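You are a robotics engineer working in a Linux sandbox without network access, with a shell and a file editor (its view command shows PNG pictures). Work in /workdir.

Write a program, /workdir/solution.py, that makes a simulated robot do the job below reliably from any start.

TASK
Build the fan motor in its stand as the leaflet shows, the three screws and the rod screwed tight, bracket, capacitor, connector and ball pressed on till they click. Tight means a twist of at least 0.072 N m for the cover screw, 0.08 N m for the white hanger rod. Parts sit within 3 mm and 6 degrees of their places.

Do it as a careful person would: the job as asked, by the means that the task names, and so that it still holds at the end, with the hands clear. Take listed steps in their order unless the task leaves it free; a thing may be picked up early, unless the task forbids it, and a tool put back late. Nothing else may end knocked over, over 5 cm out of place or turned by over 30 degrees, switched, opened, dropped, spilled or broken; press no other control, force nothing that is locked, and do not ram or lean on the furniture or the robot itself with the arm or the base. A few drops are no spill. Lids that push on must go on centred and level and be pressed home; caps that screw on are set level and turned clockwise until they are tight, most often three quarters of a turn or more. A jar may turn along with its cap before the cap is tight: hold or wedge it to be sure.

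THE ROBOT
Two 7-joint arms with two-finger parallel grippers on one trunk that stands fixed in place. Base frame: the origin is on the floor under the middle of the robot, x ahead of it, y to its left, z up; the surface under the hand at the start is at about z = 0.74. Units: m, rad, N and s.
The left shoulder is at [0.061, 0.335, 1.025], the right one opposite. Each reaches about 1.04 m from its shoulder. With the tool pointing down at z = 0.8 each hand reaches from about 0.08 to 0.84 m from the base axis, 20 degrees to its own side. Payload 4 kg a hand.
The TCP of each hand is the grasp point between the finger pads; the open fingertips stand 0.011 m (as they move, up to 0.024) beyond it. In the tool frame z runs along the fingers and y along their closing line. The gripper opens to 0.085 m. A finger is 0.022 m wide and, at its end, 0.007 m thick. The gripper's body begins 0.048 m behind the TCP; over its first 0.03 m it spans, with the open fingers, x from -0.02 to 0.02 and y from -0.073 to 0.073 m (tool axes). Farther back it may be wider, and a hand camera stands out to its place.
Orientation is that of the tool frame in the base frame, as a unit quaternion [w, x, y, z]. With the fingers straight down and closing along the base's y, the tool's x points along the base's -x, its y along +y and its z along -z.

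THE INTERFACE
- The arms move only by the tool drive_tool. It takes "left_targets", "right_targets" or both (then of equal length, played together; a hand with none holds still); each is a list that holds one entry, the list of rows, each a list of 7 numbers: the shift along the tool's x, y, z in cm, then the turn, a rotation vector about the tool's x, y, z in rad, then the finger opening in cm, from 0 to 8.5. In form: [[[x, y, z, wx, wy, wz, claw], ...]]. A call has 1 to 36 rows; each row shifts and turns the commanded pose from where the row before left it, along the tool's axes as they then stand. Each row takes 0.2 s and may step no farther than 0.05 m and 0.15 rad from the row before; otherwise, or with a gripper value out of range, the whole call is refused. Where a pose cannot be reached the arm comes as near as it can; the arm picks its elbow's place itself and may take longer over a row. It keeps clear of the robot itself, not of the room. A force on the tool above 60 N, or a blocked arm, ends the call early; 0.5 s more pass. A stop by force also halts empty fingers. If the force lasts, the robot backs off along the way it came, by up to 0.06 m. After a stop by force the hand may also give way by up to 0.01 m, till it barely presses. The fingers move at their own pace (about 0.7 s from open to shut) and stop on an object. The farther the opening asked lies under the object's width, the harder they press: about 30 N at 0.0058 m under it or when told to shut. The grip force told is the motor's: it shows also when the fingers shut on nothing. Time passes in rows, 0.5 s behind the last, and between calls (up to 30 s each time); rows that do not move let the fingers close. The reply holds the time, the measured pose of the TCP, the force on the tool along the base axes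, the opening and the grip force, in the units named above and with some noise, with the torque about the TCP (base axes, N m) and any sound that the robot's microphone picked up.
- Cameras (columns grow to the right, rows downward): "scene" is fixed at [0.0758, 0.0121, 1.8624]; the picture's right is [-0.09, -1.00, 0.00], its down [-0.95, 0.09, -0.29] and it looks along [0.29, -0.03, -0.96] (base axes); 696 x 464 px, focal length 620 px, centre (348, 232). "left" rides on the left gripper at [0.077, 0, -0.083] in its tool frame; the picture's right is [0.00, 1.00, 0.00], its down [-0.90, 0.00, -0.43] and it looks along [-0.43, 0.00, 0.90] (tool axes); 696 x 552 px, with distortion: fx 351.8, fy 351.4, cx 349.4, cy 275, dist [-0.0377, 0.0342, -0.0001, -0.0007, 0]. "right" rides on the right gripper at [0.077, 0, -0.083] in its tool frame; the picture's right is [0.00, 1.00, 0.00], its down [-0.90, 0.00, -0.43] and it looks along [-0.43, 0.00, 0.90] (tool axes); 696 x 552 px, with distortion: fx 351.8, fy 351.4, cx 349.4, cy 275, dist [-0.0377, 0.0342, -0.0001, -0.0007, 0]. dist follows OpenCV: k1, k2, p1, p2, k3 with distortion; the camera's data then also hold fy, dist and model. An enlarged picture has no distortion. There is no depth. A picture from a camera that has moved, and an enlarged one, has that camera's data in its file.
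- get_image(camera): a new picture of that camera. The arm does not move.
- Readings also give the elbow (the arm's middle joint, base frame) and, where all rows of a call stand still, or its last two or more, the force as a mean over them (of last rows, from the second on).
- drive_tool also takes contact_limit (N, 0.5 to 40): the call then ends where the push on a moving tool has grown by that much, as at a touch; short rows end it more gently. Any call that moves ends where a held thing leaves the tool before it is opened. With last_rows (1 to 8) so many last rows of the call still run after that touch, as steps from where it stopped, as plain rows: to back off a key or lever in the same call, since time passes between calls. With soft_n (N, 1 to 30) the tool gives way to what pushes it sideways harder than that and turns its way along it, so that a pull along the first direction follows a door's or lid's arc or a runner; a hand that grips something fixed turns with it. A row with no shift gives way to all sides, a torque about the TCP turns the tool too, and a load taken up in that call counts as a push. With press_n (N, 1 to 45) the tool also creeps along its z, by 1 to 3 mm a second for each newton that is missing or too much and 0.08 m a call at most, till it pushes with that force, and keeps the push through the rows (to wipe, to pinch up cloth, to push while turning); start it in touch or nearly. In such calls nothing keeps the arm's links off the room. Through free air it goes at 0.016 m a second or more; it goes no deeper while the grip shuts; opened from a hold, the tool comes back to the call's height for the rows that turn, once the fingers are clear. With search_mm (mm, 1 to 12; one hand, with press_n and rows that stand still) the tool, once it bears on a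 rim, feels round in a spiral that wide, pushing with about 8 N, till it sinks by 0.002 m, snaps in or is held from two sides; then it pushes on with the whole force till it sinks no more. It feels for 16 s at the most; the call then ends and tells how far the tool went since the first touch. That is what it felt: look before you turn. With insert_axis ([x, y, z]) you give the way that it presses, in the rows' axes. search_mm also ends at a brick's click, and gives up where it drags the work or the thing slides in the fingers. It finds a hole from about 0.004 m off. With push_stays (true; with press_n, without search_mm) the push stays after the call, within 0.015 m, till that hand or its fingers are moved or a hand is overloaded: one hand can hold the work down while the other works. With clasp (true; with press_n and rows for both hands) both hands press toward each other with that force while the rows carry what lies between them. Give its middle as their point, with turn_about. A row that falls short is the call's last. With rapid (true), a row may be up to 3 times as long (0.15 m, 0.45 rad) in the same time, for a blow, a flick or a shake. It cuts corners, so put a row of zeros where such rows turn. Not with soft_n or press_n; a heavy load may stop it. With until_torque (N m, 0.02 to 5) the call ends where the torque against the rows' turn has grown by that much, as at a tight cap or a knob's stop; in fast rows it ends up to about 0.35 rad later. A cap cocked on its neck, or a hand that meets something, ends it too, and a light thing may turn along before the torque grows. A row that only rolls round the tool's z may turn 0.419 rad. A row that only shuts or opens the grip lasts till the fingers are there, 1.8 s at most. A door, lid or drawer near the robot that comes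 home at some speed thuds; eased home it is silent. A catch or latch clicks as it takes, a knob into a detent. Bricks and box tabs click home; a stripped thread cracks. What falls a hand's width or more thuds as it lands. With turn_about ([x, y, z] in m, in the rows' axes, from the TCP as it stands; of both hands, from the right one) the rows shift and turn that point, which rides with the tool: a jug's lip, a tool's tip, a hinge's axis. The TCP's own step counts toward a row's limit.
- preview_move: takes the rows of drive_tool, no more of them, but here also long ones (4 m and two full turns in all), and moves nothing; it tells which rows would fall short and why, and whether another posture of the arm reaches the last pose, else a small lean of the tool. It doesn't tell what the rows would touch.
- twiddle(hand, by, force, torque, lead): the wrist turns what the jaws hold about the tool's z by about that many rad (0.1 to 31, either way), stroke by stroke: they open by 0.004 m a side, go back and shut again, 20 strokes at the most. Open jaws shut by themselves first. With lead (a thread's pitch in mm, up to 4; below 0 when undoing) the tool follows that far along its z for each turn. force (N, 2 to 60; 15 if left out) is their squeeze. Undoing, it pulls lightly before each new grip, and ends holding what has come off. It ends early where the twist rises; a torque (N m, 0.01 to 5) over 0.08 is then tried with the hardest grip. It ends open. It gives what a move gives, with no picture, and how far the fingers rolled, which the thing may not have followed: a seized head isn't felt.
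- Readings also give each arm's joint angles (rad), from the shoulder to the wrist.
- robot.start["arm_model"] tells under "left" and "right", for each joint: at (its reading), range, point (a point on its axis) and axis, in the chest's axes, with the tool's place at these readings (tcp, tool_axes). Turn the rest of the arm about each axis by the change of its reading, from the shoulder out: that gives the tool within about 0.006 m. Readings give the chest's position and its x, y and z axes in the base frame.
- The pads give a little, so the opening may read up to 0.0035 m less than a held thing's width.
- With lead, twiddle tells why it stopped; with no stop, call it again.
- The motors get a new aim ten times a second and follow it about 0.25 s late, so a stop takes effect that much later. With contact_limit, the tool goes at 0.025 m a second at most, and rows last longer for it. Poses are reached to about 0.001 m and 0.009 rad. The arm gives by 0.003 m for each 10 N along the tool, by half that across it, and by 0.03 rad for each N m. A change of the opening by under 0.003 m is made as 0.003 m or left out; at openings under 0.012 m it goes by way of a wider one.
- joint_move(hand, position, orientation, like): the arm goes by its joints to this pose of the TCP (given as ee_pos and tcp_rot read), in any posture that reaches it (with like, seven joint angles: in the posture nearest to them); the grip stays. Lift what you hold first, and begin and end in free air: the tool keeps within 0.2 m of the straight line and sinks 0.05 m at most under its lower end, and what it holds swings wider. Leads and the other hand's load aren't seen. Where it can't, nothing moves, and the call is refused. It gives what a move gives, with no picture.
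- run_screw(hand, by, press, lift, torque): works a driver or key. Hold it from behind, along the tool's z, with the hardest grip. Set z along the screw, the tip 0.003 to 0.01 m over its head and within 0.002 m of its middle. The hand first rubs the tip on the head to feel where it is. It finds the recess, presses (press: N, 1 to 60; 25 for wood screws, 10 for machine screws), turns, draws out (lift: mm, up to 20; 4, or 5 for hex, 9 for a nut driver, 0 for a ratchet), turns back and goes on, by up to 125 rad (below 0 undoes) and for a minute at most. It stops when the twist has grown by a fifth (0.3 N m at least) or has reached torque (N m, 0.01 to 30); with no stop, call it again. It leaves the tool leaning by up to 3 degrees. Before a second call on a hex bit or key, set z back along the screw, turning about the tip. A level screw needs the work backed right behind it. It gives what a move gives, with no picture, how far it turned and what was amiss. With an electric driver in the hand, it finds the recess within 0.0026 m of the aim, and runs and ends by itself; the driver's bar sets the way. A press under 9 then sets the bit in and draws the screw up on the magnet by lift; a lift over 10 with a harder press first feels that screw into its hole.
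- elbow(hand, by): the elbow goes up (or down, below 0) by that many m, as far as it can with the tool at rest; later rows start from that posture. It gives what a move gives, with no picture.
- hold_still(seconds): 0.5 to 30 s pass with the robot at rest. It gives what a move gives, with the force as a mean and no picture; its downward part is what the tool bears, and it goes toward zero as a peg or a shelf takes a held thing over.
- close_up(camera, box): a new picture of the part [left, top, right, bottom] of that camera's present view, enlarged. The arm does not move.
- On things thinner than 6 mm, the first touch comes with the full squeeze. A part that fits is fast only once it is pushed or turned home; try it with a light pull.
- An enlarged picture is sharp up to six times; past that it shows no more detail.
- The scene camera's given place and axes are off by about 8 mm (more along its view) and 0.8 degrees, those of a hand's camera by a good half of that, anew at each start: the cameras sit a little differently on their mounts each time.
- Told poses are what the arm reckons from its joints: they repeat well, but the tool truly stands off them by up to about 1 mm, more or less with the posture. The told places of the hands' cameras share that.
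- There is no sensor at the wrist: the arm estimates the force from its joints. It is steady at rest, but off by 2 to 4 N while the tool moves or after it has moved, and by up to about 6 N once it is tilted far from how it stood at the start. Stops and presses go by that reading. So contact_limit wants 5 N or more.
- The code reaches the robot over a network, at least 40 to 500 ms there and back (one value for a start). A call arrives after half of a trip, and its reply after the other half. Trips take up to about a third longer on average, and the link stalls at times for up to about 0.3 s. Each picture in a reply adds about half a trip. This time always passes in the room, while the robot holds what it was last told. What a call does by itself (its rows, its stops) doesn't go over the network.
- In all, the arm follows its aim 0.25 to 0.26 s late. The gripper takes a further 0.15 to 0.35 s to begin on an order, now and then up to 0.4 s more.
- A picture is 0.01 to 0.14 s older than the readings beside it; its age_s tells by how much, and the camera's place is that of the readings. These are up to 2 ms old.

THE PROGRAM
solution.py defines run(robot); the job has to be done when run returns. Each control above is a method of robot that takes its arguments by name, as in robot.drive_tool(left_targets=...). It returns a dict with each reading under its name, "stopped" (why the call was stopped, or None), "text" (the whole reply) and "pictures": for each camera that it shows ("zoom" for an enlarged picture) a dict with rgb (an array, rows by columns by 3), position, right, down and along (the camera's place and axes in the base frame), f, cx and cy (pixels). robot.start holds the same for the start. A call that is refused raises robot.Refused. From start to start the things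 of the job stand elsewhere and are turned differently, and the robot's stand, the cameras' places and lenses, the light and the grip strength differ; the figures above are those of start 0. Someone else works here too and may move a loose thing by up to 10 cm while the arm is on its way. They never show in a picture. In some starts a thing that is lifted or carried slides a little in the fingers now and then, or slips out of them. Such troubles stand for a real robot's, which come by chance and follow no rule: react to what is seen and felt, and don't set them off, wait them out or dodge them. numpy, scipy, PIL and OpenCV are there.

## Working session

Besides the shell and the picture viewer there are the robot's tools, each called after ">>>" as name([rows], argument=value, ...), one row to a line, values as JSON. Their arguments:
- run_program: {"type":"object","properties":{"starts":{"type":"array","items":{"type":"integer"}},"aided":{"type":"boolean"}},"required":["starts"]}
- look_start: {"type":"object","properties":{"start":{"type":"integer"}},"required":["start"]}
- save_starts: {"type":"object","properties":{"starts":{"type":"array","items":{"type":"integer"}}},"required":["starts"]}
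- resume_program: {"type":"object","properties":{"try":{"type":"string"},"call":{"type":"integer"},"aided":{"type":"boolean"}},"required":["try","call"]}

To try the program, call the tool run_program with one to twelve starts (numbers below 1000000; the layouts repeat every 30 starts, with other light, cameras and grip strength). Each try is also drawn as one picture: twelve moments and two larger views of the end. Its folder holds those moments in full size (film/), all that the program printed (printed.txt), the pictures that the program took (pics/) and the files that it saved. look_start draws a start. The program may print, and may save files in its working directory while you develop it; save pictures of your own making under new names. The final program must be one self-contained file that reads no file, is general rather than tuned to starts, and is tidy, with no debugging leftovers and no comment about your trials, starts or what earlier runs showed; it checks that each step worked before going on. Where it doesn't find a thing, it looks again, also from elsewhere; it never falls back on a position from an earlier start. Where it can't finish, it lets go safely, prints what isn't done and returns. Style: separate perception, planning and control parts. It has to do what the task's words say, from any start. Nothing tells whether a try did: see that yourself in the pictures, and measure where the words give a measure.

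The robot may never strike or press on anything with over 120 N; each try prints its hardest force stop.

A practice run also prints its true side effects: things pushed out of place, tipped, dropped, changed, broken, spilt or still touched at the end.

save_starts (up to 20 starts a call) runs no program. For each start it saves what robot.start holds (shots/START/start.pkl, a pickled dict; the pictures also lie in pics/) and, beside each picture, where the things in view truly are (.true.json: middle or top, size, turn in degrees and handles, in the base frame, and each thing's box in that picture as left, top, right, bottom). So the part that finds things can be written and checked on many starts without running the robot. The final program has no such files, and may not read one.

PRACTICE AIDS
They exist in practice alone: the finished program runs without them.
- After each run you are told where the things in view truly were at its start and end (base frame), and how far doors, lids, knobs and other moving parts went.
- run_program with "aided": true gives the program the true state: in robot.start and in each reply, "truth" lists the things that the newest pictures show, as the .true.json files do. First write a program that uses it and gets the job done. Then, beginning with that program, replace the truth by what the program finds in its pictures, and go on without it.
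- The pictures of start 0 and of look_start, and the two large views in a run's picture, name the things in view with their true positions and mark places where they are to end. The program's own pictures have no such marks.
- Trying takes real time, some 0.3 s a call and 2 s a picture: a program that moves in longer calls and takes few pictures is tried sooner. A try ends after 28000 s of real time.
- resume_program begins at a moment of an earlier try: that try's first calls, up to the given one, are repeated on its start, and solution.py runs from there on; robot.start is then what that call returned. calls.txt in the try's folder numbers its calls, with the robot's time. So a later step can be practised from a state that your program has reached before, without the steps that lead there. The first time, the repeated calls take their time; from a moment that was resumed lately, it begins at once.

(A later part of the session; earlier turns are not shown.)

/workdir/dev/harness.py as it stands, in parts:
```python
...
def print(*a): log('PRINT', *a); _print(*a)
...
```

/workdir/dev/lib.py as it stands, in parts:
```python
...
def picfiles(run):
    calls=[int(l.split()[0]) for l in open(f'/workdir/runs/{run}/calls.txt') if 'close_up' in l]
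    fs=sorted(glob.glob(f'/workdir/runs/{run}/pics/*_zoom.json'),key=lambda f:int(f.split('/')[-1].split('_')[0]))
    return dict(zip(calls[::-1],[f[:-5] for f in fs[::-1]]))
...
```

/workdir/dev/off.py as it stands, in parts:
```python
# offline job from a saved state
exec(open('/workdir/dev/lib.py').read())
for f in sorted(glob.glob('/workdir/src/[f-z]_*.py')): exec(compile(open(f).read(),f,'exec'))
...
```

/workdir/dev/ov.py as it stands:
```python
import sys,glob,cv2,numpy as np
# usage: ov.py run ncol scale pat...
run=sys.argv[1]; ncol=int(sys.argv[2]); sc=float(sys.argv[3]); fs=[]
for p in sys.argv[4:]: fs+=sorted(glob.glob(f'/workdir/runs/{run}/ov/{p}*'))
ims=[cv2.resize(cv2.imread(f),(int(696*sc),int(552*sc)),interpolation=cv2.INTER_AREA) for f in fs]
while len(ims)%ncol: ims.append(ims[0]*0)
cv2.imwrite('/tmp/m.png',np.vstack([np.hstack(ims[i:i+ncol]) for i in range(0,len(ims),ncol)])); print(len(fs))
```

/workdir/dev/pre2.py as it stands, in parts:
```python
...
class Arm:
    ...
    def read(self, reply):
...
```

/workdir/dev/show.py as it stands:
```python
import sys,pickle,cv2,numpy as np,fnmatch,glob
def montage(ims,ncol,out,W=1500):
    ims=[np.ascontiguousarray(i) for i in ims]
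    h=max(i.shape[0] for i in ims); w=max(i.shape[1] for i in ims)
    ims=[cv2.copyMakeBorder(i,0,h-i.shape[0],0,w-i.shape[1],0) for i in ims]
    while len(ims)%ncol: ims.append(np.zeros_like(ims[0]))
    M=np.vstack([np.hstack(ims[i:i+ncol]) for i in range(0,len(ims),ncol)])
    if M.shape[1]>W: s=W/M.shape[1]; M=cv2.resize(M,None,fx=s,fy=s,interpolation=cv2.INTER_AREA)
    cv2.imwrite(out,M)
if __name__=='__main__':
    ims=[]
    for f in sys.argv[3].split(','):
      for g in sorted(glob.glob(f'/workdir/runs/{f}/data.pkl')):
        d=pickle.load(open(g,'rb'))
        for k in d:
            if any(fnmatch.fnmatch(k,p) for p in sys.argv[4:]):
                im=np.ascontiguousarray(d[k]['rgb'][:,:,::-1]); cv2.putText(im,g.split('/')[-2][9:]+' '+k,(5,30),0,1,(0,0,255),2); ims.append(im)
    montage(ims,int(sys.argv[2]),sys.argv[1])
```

```bash
cd /workdir && grep -h "inspect" runs/031_start{1,8,2,7}/log.txt | sed 's/  */ /g' | cut -c1-150; ls runs/031_start2/ov | sed -n '/^11[2-5]/p'; python3 dev/ov.py 031_start2 3 0.7 1131 1148
```

```text
 97 215 inspect lower bearing miss (-0.1 -0.1 0.0) [0.9, 0.92] free (-0.5 0.0 -0.1) tilt 2.1 [0.91, 0.93] truth d(-0.3 0.1 1.0) t0 y-30.0
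 130 275 inspect rotor ring miss (-0.2 0.1 0.0) [0.89, 0.84] free (0.1 0.0 0.2) tilt 0.1 [0.9, 0.84] truth d(-0.2 -0.1 1.0) t0 y-52.0
 163 334 inspect stator miss (-0.3 0.2 -0.0) [0.93, 0.85] free (-0.0 -0.1 -0.5) tilt 0.2 [0.93, 0.85] truth d(-0.6 0.3 1.0) t0 y-49.0
 197 397 inspect spacer miss (0.5 -0.5 -0.0) [0.83, 0.8] free (-0.4 0.1 -0.9) tilt 1.0 [0.85, 0.82] truth d(-0.2 0.3 1.0) t0 y35.0
 231 457 inspect upper bearing miss (0.2 -0.1 0.0) [0.91, 0.89] free (-0.1 0.5 0.8) tilt 2.9 [0.92, 0.88] truth d(-0.3 0.4 1.5) t0 y-49.0
 264 515 inspect upper cover miss (0.2 -0.1 0.0) [0.92, 0.9] free (0.2 -0.1 0.5) tilt 0.3 [0.93, 0.9] truth d(-10.2 -0.2 1.3) t0 y-90.0
 732 1602 inspect collar miss (-0.6 -0.1 0.0) [0.81, 0.81] free (0.5 -0.3 0.2) tilt 1.5 [0.81, 0.81] truth d(-0.9 0.6 1.0) t0 y139.0
 779 1693 inspect bracket miss (0.2 -0.7 -0.0) [0.82, 0.84] free (-0.4 0.2 -1.1) tilt 0.1 [0.85, 0.85] truth d(-1.1 0.1 1.0) t0 y-90.0
 825 1781 inspect capacitor miss (-0.1 -0.9 0.0) [0.94, 0.78] free (0.5 -0.1 0.7) tilt 0.8 [0.93, 0.79] truth d(-0.9 0.2 1.0) t0 y90.0
 863 1850 inspect connector miss (-0.0 -0.0 0.0) [0.91, 0.77] free (0.5 0.6 0.7) tilt 1.8 [0.92, 0.79] truth d(-1.2 0.4 1.0) t0 y-90.0
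 937 2094 inspect rod miss (0.2 -0.5 -0.0) [0.71, 0.68] free (-0.2 0.0 -0.8) tilt 0.1 [0.72, 0.7] truth d(-0.1 0.2 2.0) t0 y-69.0
 974 2170 inspect bell miss (0.5 1.0 -0.0) [0.41, 0.66] free (-0.2 0.3 -1.3) tilt 0.3 [0.46, 0.69] truth d(-0.3 0.3 1.0) t0 y-91.0
1022 2251 inspect ball miss (-0.0 0.6 -0.0) [0.86, 0.34] free (-0.4 -0.4 -0.9) tilt 1.2 [0.87, 0.47] truth d(-0.1 0.6 1.0) t0 y86.0
 94 197 inspect lower bearing miss (-0.4 -0.0 0.0) [0.96, 0.64] free (0.0 -0.2 1.1) tilt 1.6 [0.96, 0.6] truth d(-0.2 -1.1 0.3) t0 y-7.0
 127 251 inspect rotor ring miss (-0.9 0.0 -0.0) [0.92, 0.86] free (-0.0 -0.0 -0.0) tilt 0.4 [0.91, 0.86] truth d(-0.0 -1.5 0.3) t0 y-29.0
 160 306 inspect stator miss (-0.4 0.5 -0.0) [0.96, 0.6] free (-0.1 0.6 1.3) tilt 1.3 [0.84, 0.71] truth d(0.4 -0.6 0.3) t0 y-47.0
 194 362 inspect spacer miss (-0.7 -1.0 0.0) [0.77, 0.77] free (-1.3 1.0 0.4) tilt 8.8 [0.78, 0.66] truth d(0.1 -0.8 0.3) t0 y-29.0
 227 419 inspect upper bearing miss (0.9 -0.6 0.0) [0.45, 0.93] free (0.1 1.3 -1.9) tilt 4.1 [0.79, 0.77] truth d(-0.1 -1.4 0.8) t0 y180.0
 260 472 inspect upper cover miss (0.2 0.4 0.0) [0.89, 0.69] free (0.1 0.1 0.6) tilt 0.4 [0.9, 0.63] truth d(-9.0 -0.8 0.6) t0 y-90.0
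 609 1301 inspect collar miss (0.2 0.0 0.0) [0.8, 0.75] free (-0.1 0.3 0.5) tilt 1.0 [0.81, 0.77] truth d(-0.4 -0.6 0.3) t0 y-93.0
 648 1364 inspect bracket miss (0.4 0.2 -0.0) [0.82, 0.72] free (-0.2 -0.3 -0.6) tilt 0.4 [0.85, 0.72] truth d(-0.2 -0.4 0.3) t0 y-89.0
 698 1445 inspect capacitor miss (0.4 -0.1 0.0) [0.95, 0.65] free (0.5 0.1 0.7) tilt 0.7 [0.96, 0.64] truth d(-0.3 -0.5 0.3) t0 y90.0
 735 1512 inspect connector miss (0.2 -0.2 0.0) [0.91, 0.78] free (0.0 0.2 0.0) tilt 0.8 [0.92, 0.78] truth d(0.0 -1.5 0.3) t0 y89.0
 803 1717 inspect rod miss (0.4 0.3 -0.0) [0.68, 0.61] free (-0.2 -0.0 -0.6) tilt 0.2 [0.72, 0.63] truth d(0.3 -1.0 1.3) t0 y-148.0
 837 1777 inspect bell miss (0.5 -0.3 -0.0) [0.58, 0.5] free (-2.3 -1.6 -1.2) tilt 2.1 [0.52, 0.75] truth d(-0.2 -1.3 0.3) t0 y-169.0
 873 1834 inspect ball miss (0.3 -0.3 -0.0) [0.84, 0.73] free (-0.3 0.1 -0.3) tilt 1.1 [0.84, 0.72] truth d(0.5 -1.1 0.3) t0 y-127.0
 119 266 inspect lower bearing miss (-0.2 -0.3 0.0) [0.93, 0.48] free (0.2 1.1 1.8) tilt 6.9 [0.93, 0.53] truth d(-0.1 -0.9 0.1) t0 y-86.0
 152 331 inspect rotor ring miss (-0.5 -0.8 0.0) [0.93, 0.85] free (0.1 -0.1 0.2) tilt 0.0 [0.93, 0.84] truth d(-1.0 -1.1 0.1) t0 y-71.0
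 188 404 inspect stator miss (-0.7 -0.1 0.0) [0.95, 0.48] free (-0.5 -0.8 1.3) tilt 0.8 [0.76, 0.83] truth d(-0.8 -1.1 0.1) t0 y164.0
 222 476 inspect spacer miss (-0.4 -0.6 -0.0) [0.81, 0.77] free (-0.1 -0.5 -0.3) tilt 2.7 [0.76, 0.79] truth d(0.2 -0.8 0.1) t0 y-89.0
 256 541 inspect upper bearing miss (-0.2 -0.3 0.0) [0.93, 0.49] free (-0.6 1.4 0.9) tilt 8.5 [0.93, 0.61] truth d(-0.6 -1.1 0.6) t0 y-29.0
 311 641 inspect upper cover miss (-0.4 -0.4 0.0) [0.9, 0.67] free (0.4 0.0 1.3) tilt 0.0 [0.9, 0.54] truth d(-10.5 -1.7 0.4) t0 y-89.0
 829 1981 inspect collar miss (0.3 -0.5 0.0) [0.28, 0.54] free (1.7 0.5 0.2) tilt 3.3 [0.24, 0.7] truth d(-0.8 -1.3 0.1) t0 y142.0
 876 2076 inspect bracket miss (0.2 0.4 -0.0) [0.87, 0.55] free (-0.4 -0.7 -1.3) tilt 2.8 [0.84, 0.54] truth d(-0.9 -0.5 0.1) t0 y-89.0
 957 2239 inspect capacitor miss (0.4 -0.1 -0.0) [0.76, 0.5] free (0.2 0.1 -0.8) tilt 2.1 [0.76, 0.62] truth d(-0.1 -0.3 0.1) t0 y-87.0
 995 2314 inspect connector miss (0.6 0.1 0.0) [0.91, 0.22] free (0.1 0.6 0.3) tilt 1.9 [0.92, 0.22] truth d(-0.8 -1.0 0.1) t0 y93.0
1071 2582 inspect rod miss (-0.9 -0.1 -0.0) [0.5, 0.68] free (-0.3 0.1 -0.6) tilt 0.1 [0.52, 0.69] truth d(-1.0 -1.9 1.1) t0 y-110.0
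1107 2667 inspect bell miss (-0.0 -0.4 -0.0) [0.31, 0.59] free (-0.4 0.2 -1.7) tilt 0.5 [0.34, 0.68] truth d(-1.0 -2.4 0.1) t0 y-69.0
 94 192 inspect lower bearing miss (0.1 0.4 0.0) [0.93, 0.72] free (0.1 1.3 2.1) tilt 7.9 [0.94, 0.63] truth d(0.6 -0.3 0.7) t0 y-30.0
 127 245 inspect rotor ring miss (-1.2 -0.2 -0.0) [0.93, 0.86] free (0.0 -0.1 -0.0) tilt 1.0 [0.92, 0.87] truth d(1.2 -1.3 0.7) t0 y-90.0
 179 337 inspect stator miss (0.4 -0.6 -0.0) [0.95, 0.51] free (0.7 -0.6 2.4) tilt 0.9 [0.75, 0.76] truth d(1.1 -0.8 0.7) t0 y-158.0
 213 392 inspect spacer miss (-0.1 -0.2 -0.0) [0.78, 0.79] free (-0.1 -0.5 -0.2) tilt 2.9 [0.74, 0.8] truth d(1.1 -1.1 0.7) t0 y-69.0
 247 447 inspect upper bearing miss (-0.5 0.1 0.0) [0.94, 0.39] free (-0.7 1.5 1.1) tilt 9.1 [0.94, 0.57] truth d(0.8 -0.5 1.2) t0 y150.0
 280 500 inspect upper cover miss (-0.1 -0.1 0.0) [0.84, 0.83] free (0.3 0.1 1.0) tilt 0.2 [0.86, 0.77] truth d(-9.3 -0.7 1.0) t0 y-89.0
 668 1370 inspect collar miss (-1.2 -0.4 0.0) [0.73, 0.34] free (-0.1 1.6 1.1) tilt 2.7 [0.3, 0.77] truth d(1.5 -0.1 0.7) t0 y-128.0
 715 1448 inspect bracket miss (-1.0 0.2 0.0) [0.9, 0.57] free (0.0 -0.2 -0.0) tilt 1.0 [0.84, 0.67] truth d(0.6 -0.5 0.7) t0 y-90.0
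 789 1583 inspect capacitor miss (-0.6 -0.3 -0.0) [0.92, 0.38] free (-1.8 -0.1 -0.5) tilt 1.6 [0.77, 0.77] truth d(0.8 -0.6 0.7) t0 y-90.0
 824 1638 inspect connector miss (-0.3 -0.6 -0.0) [0.92, 0.23] free (0.8 0.4 0.0) tilt 2.8 [0.91, 0.26] truth d(1.0 -0.8 0.7) t0 y-91.0
1131_177_regard.jpg
1131_178_regard.jpg
1131_179_mate_rod.jpg
1146_180_mate_ball.jpg
1146_181_mate_ball.jpg
1158_182_spot.jpg
1158_183_spot.jpg
1158_184_spot.jpg
1158_185_spot.jpg
1158_186_spot.jpg
1158_187_spot.jpg
1158_188_spot.jpg
1158_189_spot.jpg
1158_190_spot.jpg
1158_191_spot.jpg
1158_192_spot.jpg
1158_193_spot.jpg
1158_194_spot.jpg
1158_195_spot.jpg
1158_196_spot.jpg
1158_197_spot.jpg
3
```

View /tmp/m.png

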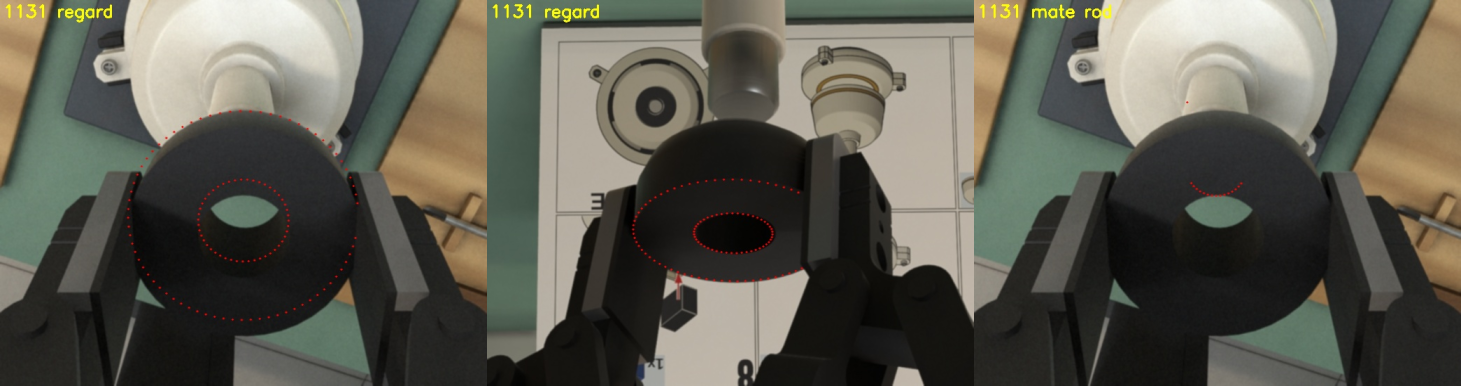

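```bash
cd /workdir && W=230 dev/lg 031_start22 640 760 "spotted\|moved\|sank" | head -40; ls runs/031_start22/ov | sed -n '/^0[67][0-9][0-9]/p' | tr '\n' ' ' | cut -c1-1500
```

```text
 641 1477 inspect collar miss (0.7 -0.4 0.0) [0.43, 0.8] free (0.2 1.2 0.3) tilt 3.5 [0.48, 0.78] truth d(0.3 -0.3 0.4) t0 y-4.0
 641 1477 ===== bracket cpu 54 22:17
 648 1485 grasp work right in footing (0 0 30.9) lean 0 tilt 0 roll -107 open 35.60
 652 1493 hover (-0.6 0.1 0) edge 0.90
 655 1500 picked opening 20.80 in hand (0.2 0.0 30.7) grip 32.90
 656 1501 !! drive_tool ['heard: thud', 'stopped in row 5 (right hand): the held thing left the tool; the commanded pose is now the measured one']
 656 1501 PRINT bracket: the right hand was stopped: stopped in row 5 (right hand): the held thing left the tool; the commanded pose is now the measured one
 664 1514 recognised 0 of 1 
 684 1546 recognised 0 of 1 
 739 1650 recognised 0 of 1 
0614_081_examine.jpg 0614_082_examine.jpg 0618_083_hover.jpg 0630_084_regard.jpg 0630_085_regard.jpg 0630_086_mate_stator.jpg 0641_087_mate_collar.jpg 0641_088_mate_collar.jpg 0648_089_examine.jpg 0648_090_examine.jpg 0652_091_hover.jpg 0664_092_survey.jpg 0664_093_survey.jpg 0684_094_survey.jpg 0684_095_survey.jpg 0684_096_survey.jpg 0684_097_survey.jpg 0684_098_survey.jpg 0684_099_survey.jpg 0684_100_survey.jpg 0684_101_survey.jpg 0689_102_spot.jpg 0689_103_spot.jpg 0689_104_spot.jpg 0689_105_spot.jpg 0689_106_spot.jpg 0689_107_spot.jpg 0689_108_spot.jpg 0689_109_spot.jpg 0689_110_spot.jpg 0689_111_spot.jpg 0689_112_spot.jpg 0689_113_spot.jpg 0689_114_spot.jpg 0689_115_spot.jpg 0689_116_spot.jpg 0689_117_spot.jpg 0739_118_survey.jpg 0739_119_survey.jpg 0739_120_survey.jpg 0739_121_survey.jpg 0739_122_survey.jpg 0739_123_survey.jpg 0739_124_survey.jpg 0739_125_survey.jpg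 0789_126_survey.jpg 0789_127_survey.jpg 0789_128_survey.jpg 0789_129_survey.jpg 0789_130_survey.jpg 0789_131_survey.jpg 0789_132_survey.jpg 0789_133_survey.jpg 0794_134_spot.jpg 0794_135_spot.jpg 0794_136_spot.jpg 0794_137_spot.jpg 0794_138_spot.jpg 0794_139_spot.jpg 0794_140_spot.jpg 0794_141_spot.jpg 0794_142_spot.jpg 0794_143_spot.jpg 0794_144_spot.jpg 0794_145_spot.jpg 0794_146_spot.jpg 0794_147_spot.jpg 0794_148_spot.jpg 0794_149_spot.jpg 
```

```bash
cd /workdir && grep -n "PRINT" runs/031_start{1,8,4,19}/log.txt | cut -c1-150 | sed 's/runs\/031_//; s/log.txt//' | awk '{$3="";print}' | head -60
```

```text
start1/:117: 391  PRINT screw 2: the screw was not where it had been seen
start1/:120: 425  PRINT screw 2: the screw was not where it had been seen
start1/:302: 986  PRINT ball: the ball was not where it had been seen
start8/:215: 662  PRINT capacitor: the fingers missed the capacitor
start4/:158: 507  PRINT screw 3: the right hand was stopped: stopped in row 9 (right hand): the held thing left the tool; the com
start4/:215: 694  PRINT screw 3: the screw 3 does not go in
start4/:282: 877  PRINT screw 3: the screw 3 does not go in
start4/:287: 921  PRINT screw 3: the screw was not where it had been seen
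start4/:299:1002 2098  screw 3: the screw was not where it had been seen
start4/:311:1083 2240  screw 3: the screw was not where it had been seen
start4/:324:1165 2388  screw 3: the screw was not where it had been seen
start4/:328:1205 2452  screw 3: the screw was not where it had been seen
start4/:331:1239 2506  screw 3: the screw was not where it had been seen
start4/:344:1321 2649  screw 3: the screw was not where it had been seen
start4/:345:1321 2649  giving up at the screw 3; not done: screw 3, collar, bracket, capacitor, connector, rod, bell, ball
start19/:81: 281  PRINT screw 1: the right hand was stopped: stopped in row 5 (right hand): the held thing left the tool; the com
start19/:95: 324  PRINT screw 1: the right hand was stopped: stopped in row 4 (right hand): the held thing left the tool; the com
start19/:184: 511  PRINT screw 1: the screw 1 does not go in
start19/:274: 695  PRINT screw 1: the screw 1 does not go in
start19/:279: 739  PRINT screw 1: the screw was not where it had been seen
start19/:281: 753  PRINT screw 1: the screw was not where it had been seen
start19/:362: 912  PRINT screw 1: the screw 1 does not go in
start19/:366: 934  PRINT screw 1: the screw was not where it had been seen
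start19/:368: 946  PRINT screw 1: the screw was not where it had been seen
start19/:377: 978  PRINT screw 1: the screw was not where it had been seen
start19/:378: 978  PRINT giving up at the screw 1; not done: screw 1, screw 2, screw 3, collar, bracket, capacitor, connector, ro
```

```bash
cd /workdir && python3 dev/ov.py 031_start22 2 1 0652 0664
```

```text
3
```

View /tmp/m.png

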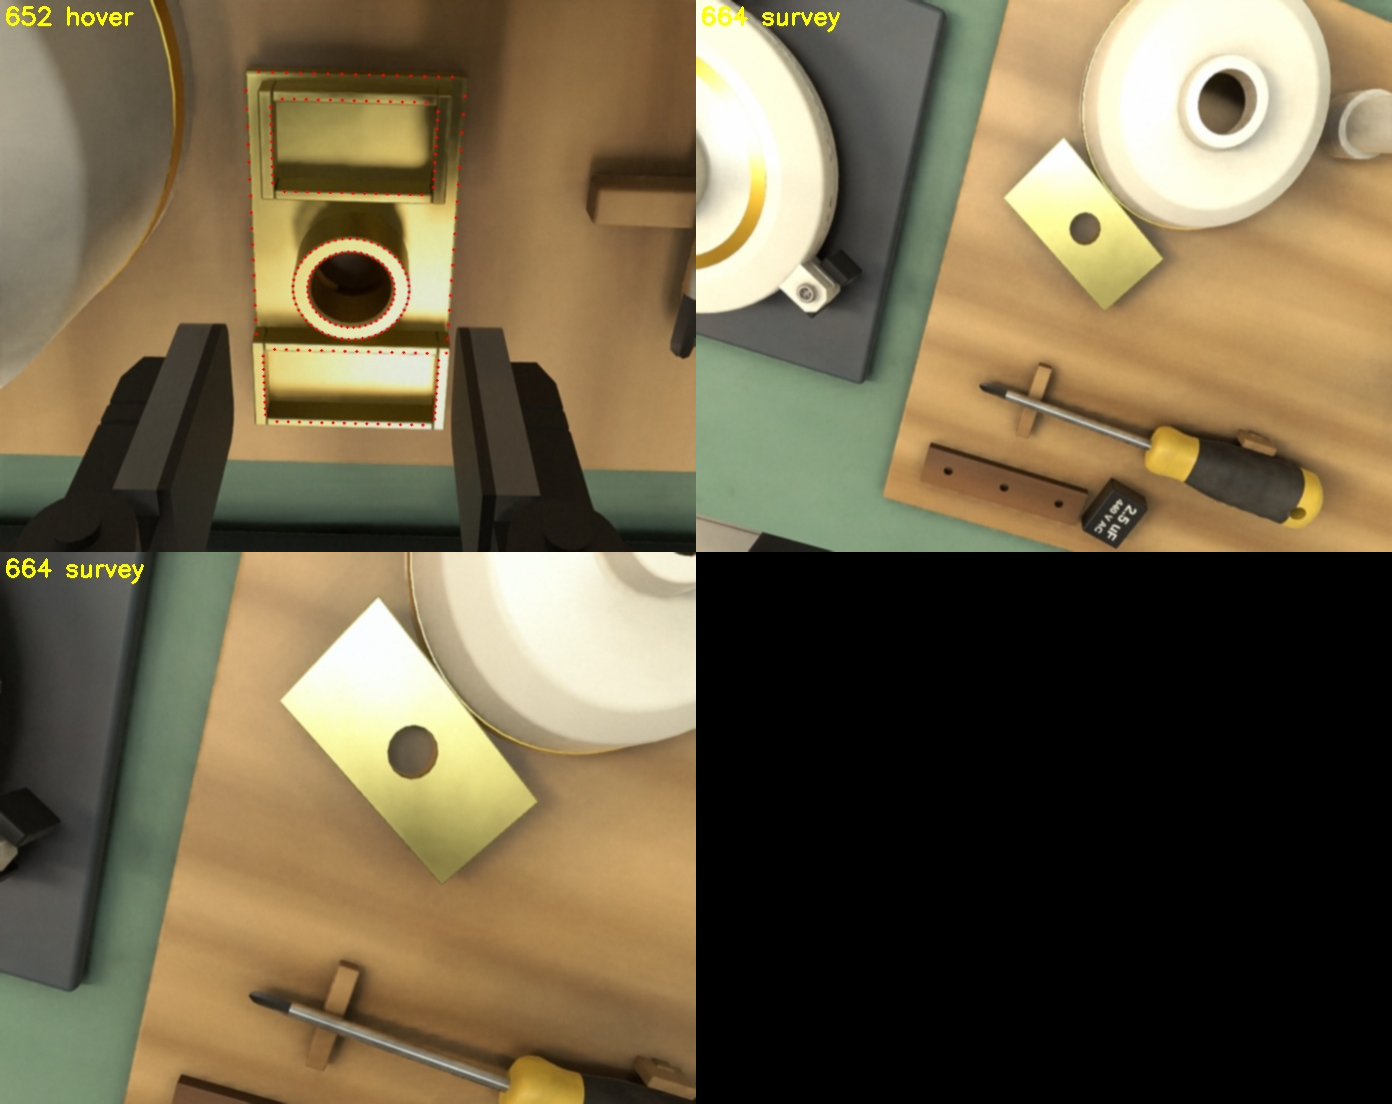

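```bash
cd /workdir && for r in runs/02[6-9]_* runs/03*; do grep -n -A7 "held thing left\|slipped from" $r/log.txt 2>/dev/null | grep -v "spotted\|moved \(left\|right\)\|sank\|PRINT.*held thing" | grep "held thing\|slipped\|examined\|recognised" | sed "s|^|${r#runs/} |; s/  */ /g; s/stopped in row//; s/the held thing left the tool.*/LEFT/" | cut -c1-190; done | head -80; for r in runs/029_* runs/03*; do echo -n "$r $(grep -c 'picked' $r/log.txt); "; done
```

```text
026_start0 91: 304 634 !! drive_tool [' 14 (right hand): LEFT
026_start0 98: 334 714 !! drive_tool [' 14 (right hand): LEFT
026_start0 123: 448 990 !! drive_tool [' 11 (left hand): LEFT
026_start0 134: 498 1119 !! drive_tool [' 14 (left hand): LEFT
026_start0 171: 654 1471 !! drive_tool [' 9 (left hand): LEFT
026_start6 58: 195 367 !! drive_tool ['heard: thud', ' 6 (left hand): LEFT
026_start6 60- 198 370 recognised 1 of 1 bearing 0.92 400,67;
026_start6 61- 205 379 examined left bearing q 0.75 (399.3 68.7 751.6) tilt 14.5 yaw -1.6 moved (-1.1 1.2 -2.4) truth d(-0.7 -1.3 0.6) t20 y-96.0
026_start6 65: 211 392 !! drive_tool [' 2 (left hand): LEFT
026_start6 67- 220 404 examined left bearing q 0.77 (405.6 86.9 754.0) tilt 0.0 yaw -0.0 moved (6.3 18.2 2.4) truth d(0.6 0.9 1.0) t0 y-93.0
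026_start6 71: 227 416 !! drive_tool [' 5 (left hand): LEFT
026_start6 73- 230 420 recognised 1 of 1 bearing 0.97 405,87;
026_start6 74- 237 429 examined left bearing q 0.72 (406.0 87.7 754.0) tilt 0.0 yaw -0.0 moved (0.1 0.5 0.0) truth d(1.0 0.7 1.0) t0 y-96.0
026_start6 156: 542 1101 !! drive_tool [' 12 (left hand): LEFT
026_start6 162- 574 1158 examined right screw q 0.36 (343.3 -359.2 751.8) tilt 81.0 yaw 29.7 moved (0.3 -1.4 -0.0) truth d(1.3 0.8 0.8) t81 y-90.0
026_start6 181: 624 1239 !! drive_tool [' 5 (right hand): LEFT
026_start6 183- 627 1242 recognised 1 of 1 screw 0.38 439,-389;
026_start6 184- 634 1252 examined right screw q 0.35 (439.4 -389.5 751.8) tilt 81.0 yaw -16.1 moved (0.4 0.2 -0.0) truth d(0.4 -0.5 0.8) t81 y-114.0
028_start0 52: 382 791 !! drive_tool [' 8 (right hand): LEFT
028_start0 61: 405 833 !! drive_tool [' 5 (right hand): LEFT
028_start0 70: 428 878 !! drive_tool [' 5 (right hand): LEFT
028_start0 79: 451 921 !! drive_tool [' 5 (right hand): LEFT
028_start0 132: 579 1195 !! drive_tool [' 4 (right hand): LEFT
028_start0 134- 582 1199 recognised 1 of 1 screw 0.44 399,-128;
028_start0 135- 589 1210 examined right screw q 0.31 (399.7 -129.8 751.4) tilt 81.0 yaw -125.6 moved (0.3 -1.2 0.0) truth d(-1.3 -1.8 0.4) t81 y-27.0
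028_start0 179: 702 1467 !! drive_tool [' 17 (left hand): LEFT
028_start0 189: 727 1518 !! drive_tool [' 16 (left hand): LEFT
028_start0 207: 774 1611 !! drive_tool [' 9 (left hand): LEFT
029_start17 83: 257 587 !! drive_tool [' 4 (right hand): LEFT
029_start17 85- 260 593 recognised 1 of 1 screw 0.40 524,-31;
029_start17 86- 267 605 examined right screw q 0.29 (524.1 -31.6 751.7) tilt 81.0 yaw -106.8 moved (-0.5 0.3 0.0) truth d(0.1 -0.6 0.7) t81 y132.0
029_start4 207: 557 1158 !! drive_tool [' 2 (left hand): LEFT
029_start4 209- 569 1182 recognised 1 of 1 screw 0.53 473,137;
029_start4 210- 576 1192 examined left screw q 0.31 (471.8 137.2 751.7) tilt 81.0 yaw 167.8 moved (-1.7 -0.1 0.0) truth d(-1.2 1.2 0.7) t81 y106.0
029_start4 236: 647 1394 !! drive_tool [' 18 (right hand): LEFT
029_start5 25: 105 186 !! drive_tool [' 1 (left hand): LEFT
029_start5 27: 106 187 !! drive_tool [' 1 (left hand): LEFT
029_start5 29- 109 193 recognised 0 of 1 
029_start5 30- 131 227 recognised 1 of 1 rotor ring 0.98 450,447;
029_start5 31- 138 237 examined left rotor ring q 0.84 (450.9 446.0 755.3) tilt 0.0 yaw -0.0 moved (0.5 -1.3 -0.0) truth d(1.9 -1.0 0.3) t0 y-88.0
029_start5 180: 565 1150 !! drive_tool [' 21 (left hand): LEFT
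030_start2 12: 77 190 !! drive_tool [' 5 (left hand): LEFT
030_start2 14- 85 202 recognised 1 of 1 bearing 0.95 437,261;
030_start2 15- 91 208 examined left bearing q 0.78 (437.2 261.8 753.7) tilt 0.0 yaw 0.0 moved (0.0 0.3 0.0) truth d(-0.8 -0.2 0.7) t0 y-93.0
030_start2 54: 206 430 !! drive_tool ['heard: thud', ' 5 (left hand): LEFT
030_start2 56- 214 442 recognised 1 of 1 spacer 0.92 436,404;
030_start2 57- 220 449 examined left spacer q 0.80 (437.3 404.7 753.2) tilt 0.0 yaw 0.0 moved (0.4 -0.1 -0.0) truth d(-0.7 -0.3 0.2) t0 y-95.0
030_start2 99: 349 698 !! drive_tool [' 4 (right hand): LEFT
030_start2 101- 357 712 recognised 1 of 1 screw 0.61 540,-206;
030_start2 102- 363 720 examined right screw q 0.64 (421.1 -225.9 751.5) tilt 81.0 yaw 91.9 moved (1.5 -0.4 0.0) truth d(0.1 0.1 0.5) t81 y-147.0
030_start2 147: 498 1066 !! drive_tool [' 4 (right hand): LEFT
030_start2 149- 506 1079 recognised 1 of 1 screw 0.70 447,-189;
030_start2 150- 512 1087 examined right screw q 0.60 (447.0 -189.9 751.5) tilt 81.0 yaw 143.3 moved (-0.5 -0.7 0.0) truth d(0.0 0.1 0.5) t81 y-155.0
030_start2 154: 520 1104 !! drive_tool [' 5 (right hand): LEFT
030_start2 156- 528 1118 recognised 1 of 1 screw 0.71 447,-190;
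030_start2 157- 534 1125 examined right screw q 0.60 (447.0 -190.7 751.5) tilt 81.0 yaw 140.4 moved (-0.5 -0.5 -0.0) truth d(-0.0 -0.7 0.5) t81 y-159.0
031_start10 115: 377 868 !! drive_tool [' 4 (right hand): LEFT
031_start10 117- 385 882 recognised 1 of 1 screw 0.68 438,-180;
031_start10 118- 391 889 examined right screw q 0.59 (438.4 -181.0 751.8) tilt 81.0 yaw -111.8 moved (0.0 -0.4 -0.0) truth d(0.4 -2.0 0.8) t81 y127.0
031_start14 117: 391 748 !! drive_tool [' 5 (right hand): LEFT
031_start14 119- 399 760 recognised 1 of 1 screw 0.74 486,-145;
031_start14 120- 405 765 examined right screw q 0.72 (486.1 -145.5 751.5) tilt 81.0 yaw 60.9 moved (0.1 -0.0 -0.0) truth d(-0.9 -0.5 0.5) t81 y-60.0
031_start17 214: 661 1640 !! drive_tool [' 17 (left hand): LEFT
031_start19 80: 281 502 !! drive_tool [' 5 (right hand): LEFT
031_start19 82- 289 512 recognised 1 of 1 screw 0.80 474,-26;
031_start19 83- 295 517 examined right screw q 0.75 (474.4 -26.7 752.3) tilt 81.0 yaw 36.4 moved (-0.1 -0.0 -0.0) truth d(0.4 -1.7 1.3) t81 y-84.0
031_start19 94: 324 563 !! drive_tool [' 4 (right hand): LEFT
031_start19 96- 332 574 recognised 1 of 1 screw 0.77 672,-254;
031_start19 97- 339 581 examined right screw q 0.75 (672.4 -254.5 752.3) tilt 81.0 yaw -30.5 moved (-0.2 0.0 -0.0) truth d(1.4 -2.5 1.3) t81 y62.0
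031_start2 76: 270 567 !! drive_tool [' 5 (left hand): LEFT
031_start2 78- 278 578 recognised 1 of 1 upper cover 0.86 606,305;
031_start2 79- 284 586 examined left upper cover q 0.84 (605.9 305.6 766.4) tilt 0.1 yaw -2.8 moved (-0.4 0.4 -0.0) truth d(-10.1 -0.4 0.4) t0 y-94.0
031_start2 259: 745 1792 !! drive_tool [' 16 (left hand): LEFT
031_start22 210: 656 1501 !! drive_tool ['heard: thud', ' 5 (right hand): LEFT
031_start22 212- 664 1514 recognised 0 of 1 
031_start22 213- 684 1546 recognised 0 of 1 
031_start4 157: 507 1110 !! drive_tool ['heard: thud', ' 9 (right hand): LEFT
031_start4 159- 517 1128 recognised 1 of 1 screw 0.47 468,155;
031_start4 160- 523 1134 examined left screw q 0.44 (469.2 154.9 751.7) tilt 81.0 yaw 156.3 moved (0.4 -0.5 -0.0) truth d(0.2 1.9 0.7) t81 y-146.0
runs/029_start1 2; runs/029_start10 10; runs/029_start11 6; runs/029_start15 0; runs/029_start17 15; runs/029_start19 0; runs/029_start2 0; runs/029_start22 0; runs/029_start3 0; runs/029_start4 13; runs/029_start5 16; runs/029_start7 0; runs/030_start0 17; runs/030_start17 8; runs/030_start2 13; runs/030_start7 16; runs/031_start1 18; runs/031_start10 8; runs/031_start14 16; runs/031_start17 11; runs/031_start19 13; runs/031_start2 20; runs/031_start22 12; runs/031_start4 13; runs/031_start7 18; runs/031_start8 16; 
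```

```bash
cd /workdir && W=200 dev/lg 031_start1 378 445 "spotted\|  moved\|sank"; W=200 dev/lg 031_start1 975 1000 "spotted\|  moved\|sank"; W=200 dev/lg 031_start4 860 1010 "spotted\|  moved\|sank";  W=200 dev/lg 031_start19 690 760 "spotted\|  moved\|sank"; W=200 dev/lg 031_start8 640 680 "spotted\|  moved"
```

```text
 391 829 recognised 1 of 1 screw 0.33 314,-151;
 391 829 PRINT screw 2: the screw was not where it had been seen
 403 843 recognised 0 of 1 
 425 878 recognised 1 of 1 screw 0.53 426,29;
 425 878 PRINT screw 2: the screw was not where it had been seen
 433 892 examined right screw q 0.48 (457.5 -169.1 752.3) tilt 81.0 yaw 26.2 moved (0.8 0.8 0) truth d(0.5 0.9 1.3) t81 y147.0
 433 892 grasp shift right in footing (-13.0 0.0 24.6) lean 0 tilt 0 roll 4 open 19.00
 438 898 hover (0 -0.3 0.0) edge 0.45
 442 906 picked opening 4.10 in hand (2.3 0.0 22.9) grip 31.90
 986 2186 recognised 1 of 1 ball 0.88 615,-255;
 986 2186 PRINT ball: the ball was not where it had been seen
 992 2193 examined right ball q 0.86 (615.9 -255.5 760.0) yaw 0 moved (0.2 0.0 0) truth d(-0.1 0.5 1.0) t0 y47.0
 992 2193 grasp work right in footing (-5.1 3.0 28.2) lean 20 tilt 20 roll -46 open 60.80
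 996 2202 hover (0.1 0.1 0.0) edge 0.88
 999 2209 picked opening 45.60 in hand (-4.0 0.0 28.4) grip 35.60
 863 1855 regard screw shift (0.9 0.2 0.0) turn 0.0 edges [0.52, 0.22] spot (0.7 0.4 -0.7) (-1.5 1.9 0.0) q 0.42 eye 177 truth d(0.4 0.2 -0.3) t3 y88.0
 863 1855 remeasured upper cover (-0.2 -0.1 0.0) yaw 2.8 edges [0.24]
 866 1860 over seat 14.70
 873 1874 regard screw shift (-0.2 0.0 0) turn 0.0 edges [0.5, 0.17] spot (0.1 0.2 -1.4) (-1.4 3.7 0.0) q 0.43 eye 177 truth d(0.4 1.0 -0.3) t4 y88.0
 873 1874 remeasured upper cover (0.1 0 0.0) yaw 2.9 edges [0.26]
 876 1878 over seat 14.70
 877 1880 PRINT screw 3: the screw 3 does not go in
 885 1898 laid down (382.9 178.2 757.1) tilt 0.3 yaw -45.2
 899 1922 recognised 0 of 1 
 921 1958 recognised 1 of 1 screw 0.42 382,174;
 921 1958 PRINT screw 3: the screw was not where it had been seen
 933 1976 recognised 0 of 1 
 955 2012 recognised 0 of 1 
1002 2098 recognised 1 of 1 screw 0.55 345,-164;
1002 2098 PRINT screw 3: the screw was not where it had been seen
 691 1276 regard screw shift (0.1 -0.2 0) turn 0 edges [0.68] spot (-0.8 -0.2 1.5) (-0.5 0.3 0.0) q 0.68 eye None truth d(-0.3 -2.4 -1.0) t1 y-92.0
 691 1276 remeasured upper cover (0.2 0.1 0) yaw 1.3 edges [0.31]
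 694 1280 over seat 13.90
 695 1281 PRINT screw 1: the screw 1 does not go in
 703 1294 laid down (579.2 275.4 756.9) tilt 0.2 yaw 89.8
 715 1306 recognised 0 of 1 
 739 1345 recognised 1 of 1 screw 0.31 341,-264;
 739 1345 PRINT screw 1: the screw was not where it had been seen
 753 1364 recognised 1 of 1 screw 0.39 245,-213;
 753 1364 PRINT screw 1: the screw was not where it had been seen
 759 1371 examined right screw q 0.50 (458.0 -246.8 752.3) tilt 81.0 yaw -11.5 moved (0.7 -0.2 0.0) truth d(2.0 -1.8 1.3) t81 y-133.0
 759 1371 grasp pass right in footing (-13.0 0.0 24.6) lean 0 tilt 0 roll -24 open 19.00
 640 1352 pushed 30 0.00 0.00 (417.4 55.7 859.0)
 648 1364 inspect bracket miss (0.4 0.2 0) [0.82, 0.72] free (-0.2 -0.3 -0.6) tilt 0.4 [0.85, 0.72] truth d(-0.2 -0.4 0.3) t0 y-89.0
 648 1364 ===== capacitor cpu 51 22:15
 654 1371 examined right capacitor q 0.70 (409.3 -199.9 758.2) tilt 17.4 yaw -0.7 moved (-3.5 -0.5 -3.1) truth d(-3.7 -1.9 -2.8) t0 y-90.0
 654 1371 grasp work right in footing (0.0 0.0 37.0) lean 0 tilt 17 roll 71 open 48.00
 658 1378 hover (0 -0.4 0) edge 0.37
 659 1381 sank right left 0.00 at (416.4 -198.7 781.9)
 662 1385 PRINT capacitor: the fingers missed the capacitor
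 668 1392 examined right capacitor q 0.61 (411.3 -198.7 761.3) yaw 0.0 moved (2.0 1.2 3.1) truth d(0.3 -0.7 0.3) t0 y-90.0
 668 1392 grasp work right in footing (0.0 0 33.0) lean 0 tilt 0 roll 69 open 48.00
 672 1399 hover (-0.2 -0.1 0) edge 0.96
 673 1402 sank right left 0.00 at (411.3 -198.0 781.4)
 675 1405 picked opening 34.00 in hand (-0.6 0 33.1) grip 33.10
```

```bash
cd /workdir && cat > dev/raw.py <<'E'
# raw.py RUN from to ncol scale : montage of the raw enlarged pictures between two calls
exec(open('/workdir/dev/lib.py').read())
run,a,b,n,s=sys.argv[1],int(sys.argv[2]),int(sys.argv[3]),int(sys.argv[4]),float(sys.argv[5])
ims=[]
for c,f in sorted(picfiles(run).items()):
    if a<=c<=b:
        im=cv2.resize(cv2.imread(f+'.png'),None,fx=s,fy=s,interpolation=cv2.INTER_AREA); cv2.putText(im,str(c),(4,20),0,0.7,(0,255,255),2); ims.append(im)
while len(ims)%n: ims.append(ims[0]*0)
cv2.imwrite('/tmp/m.png',np.vstack([np.hstack(ims[i:i+n]) for i in range(0,len(ims),n)])); print(len(ims))
E
python3 dev/raw.py 031_start1 378 403 4 0.7
```

```text
8
```

View /tmp/m.png

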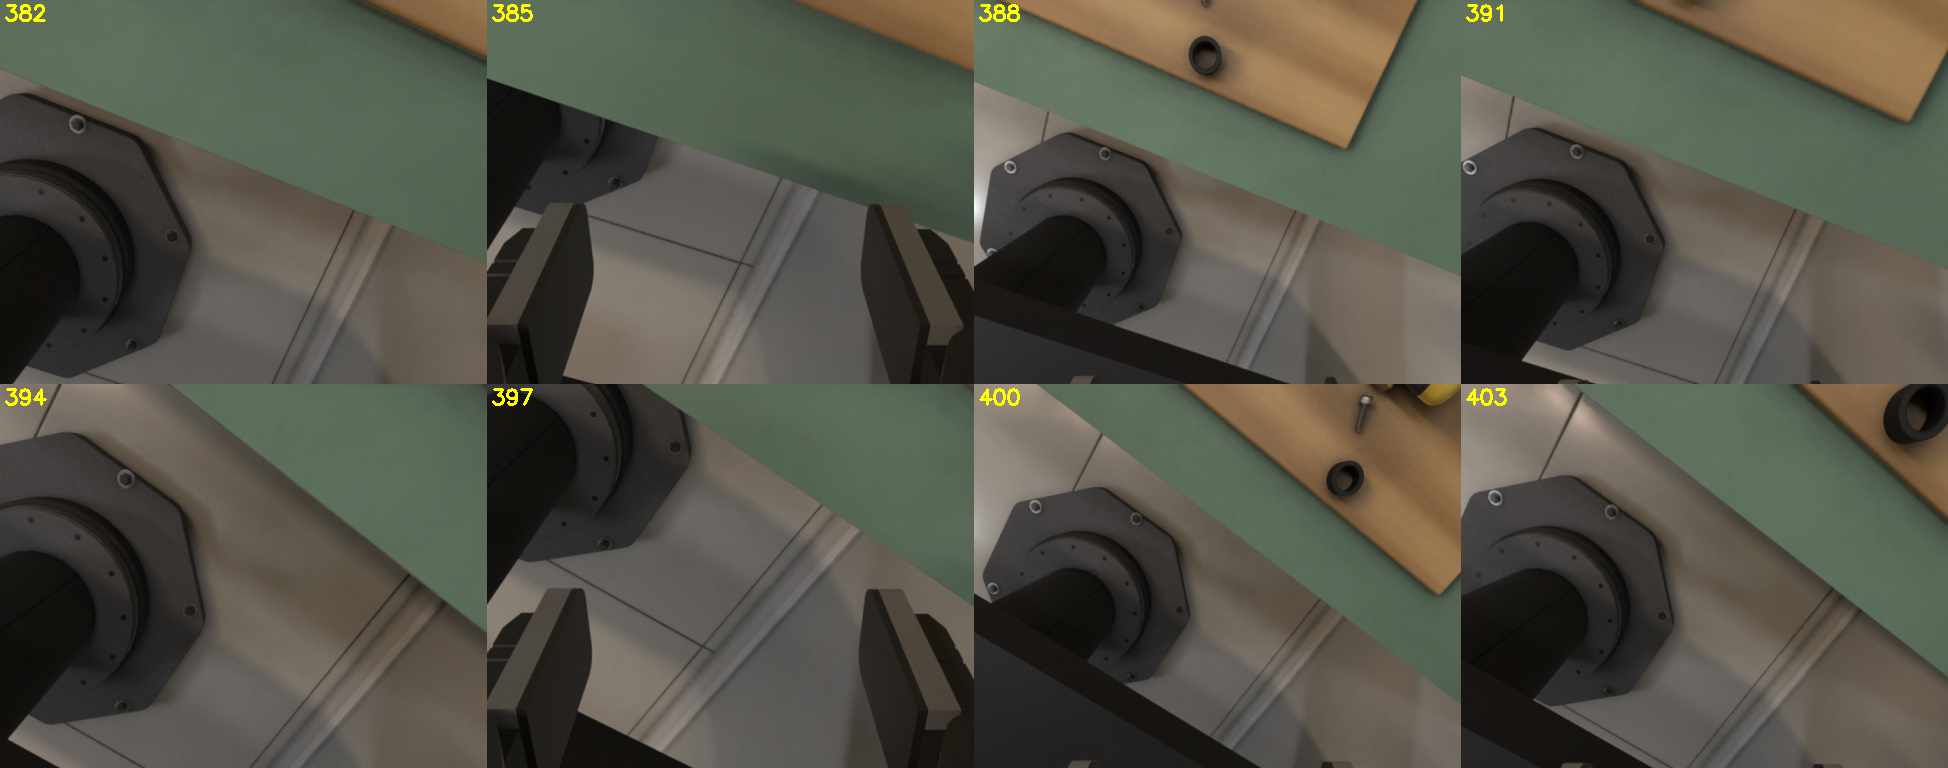

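```bash
cd /workdir && python3 dev/raw.py 031_start4 886 933 4 0.7; cp /tmp/m.png /tmp/m1.png; python3 dev/raw.py 031_start4 1003 1015 4 0.7; cp /tmp/m.png /tmp/m2.png;  W=200 dev/lg 031_start4 1003 1330 "spotted\|  moved\|sank"
```

```text
16
4
1016 2123 recognised 0 of 1 
1036 2154 recognised 0 of 1 
1083 2240 recognised 1 of 1 screw 0.54 345,-164;
1083 2240 PRINT screw 3: the screw was not where it had been seen
1097 2267 recognised 0 of 1 
1117 2298 recognised 0 of 1 
1131 2336 !! elbow ['elbow']
1165 2388 recognised 0 of 1 
1165 2388 PRINT screw 3: the screw was not where it had been seen
1173 2405 recognised 1 of 1 screw 0.32 197,-112;
1185 2420 recognised 0 of 1 
1205 2452 recognised 1 of 1 screw 0.42 382,175;
1205 2452 PRINT screw 3: the screw was not where it had been seen
1217 2470 recognised 0 of 1 
1239 2506 recognised 1 of 1 screw 0.42 382,174;
1239 2506 PRINT screw 3: the screw was not where it had been seen
1251 2524 recognised 0 of 1 
1273 2562 recognised 0 of 1 
1287 2597 !! elbow ['elbow']
1321 2649 recognised 1 of 1 screw 0.36 198,342;
1321 2649 PRINT screw 3: the screw was not where it had been seen
1321 2649 PRINT giving up at the screw 3; not done: screw 3, collar, bracket, capacitor, connector, rod, bell, ball
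1323 2658 end cpu 132
```

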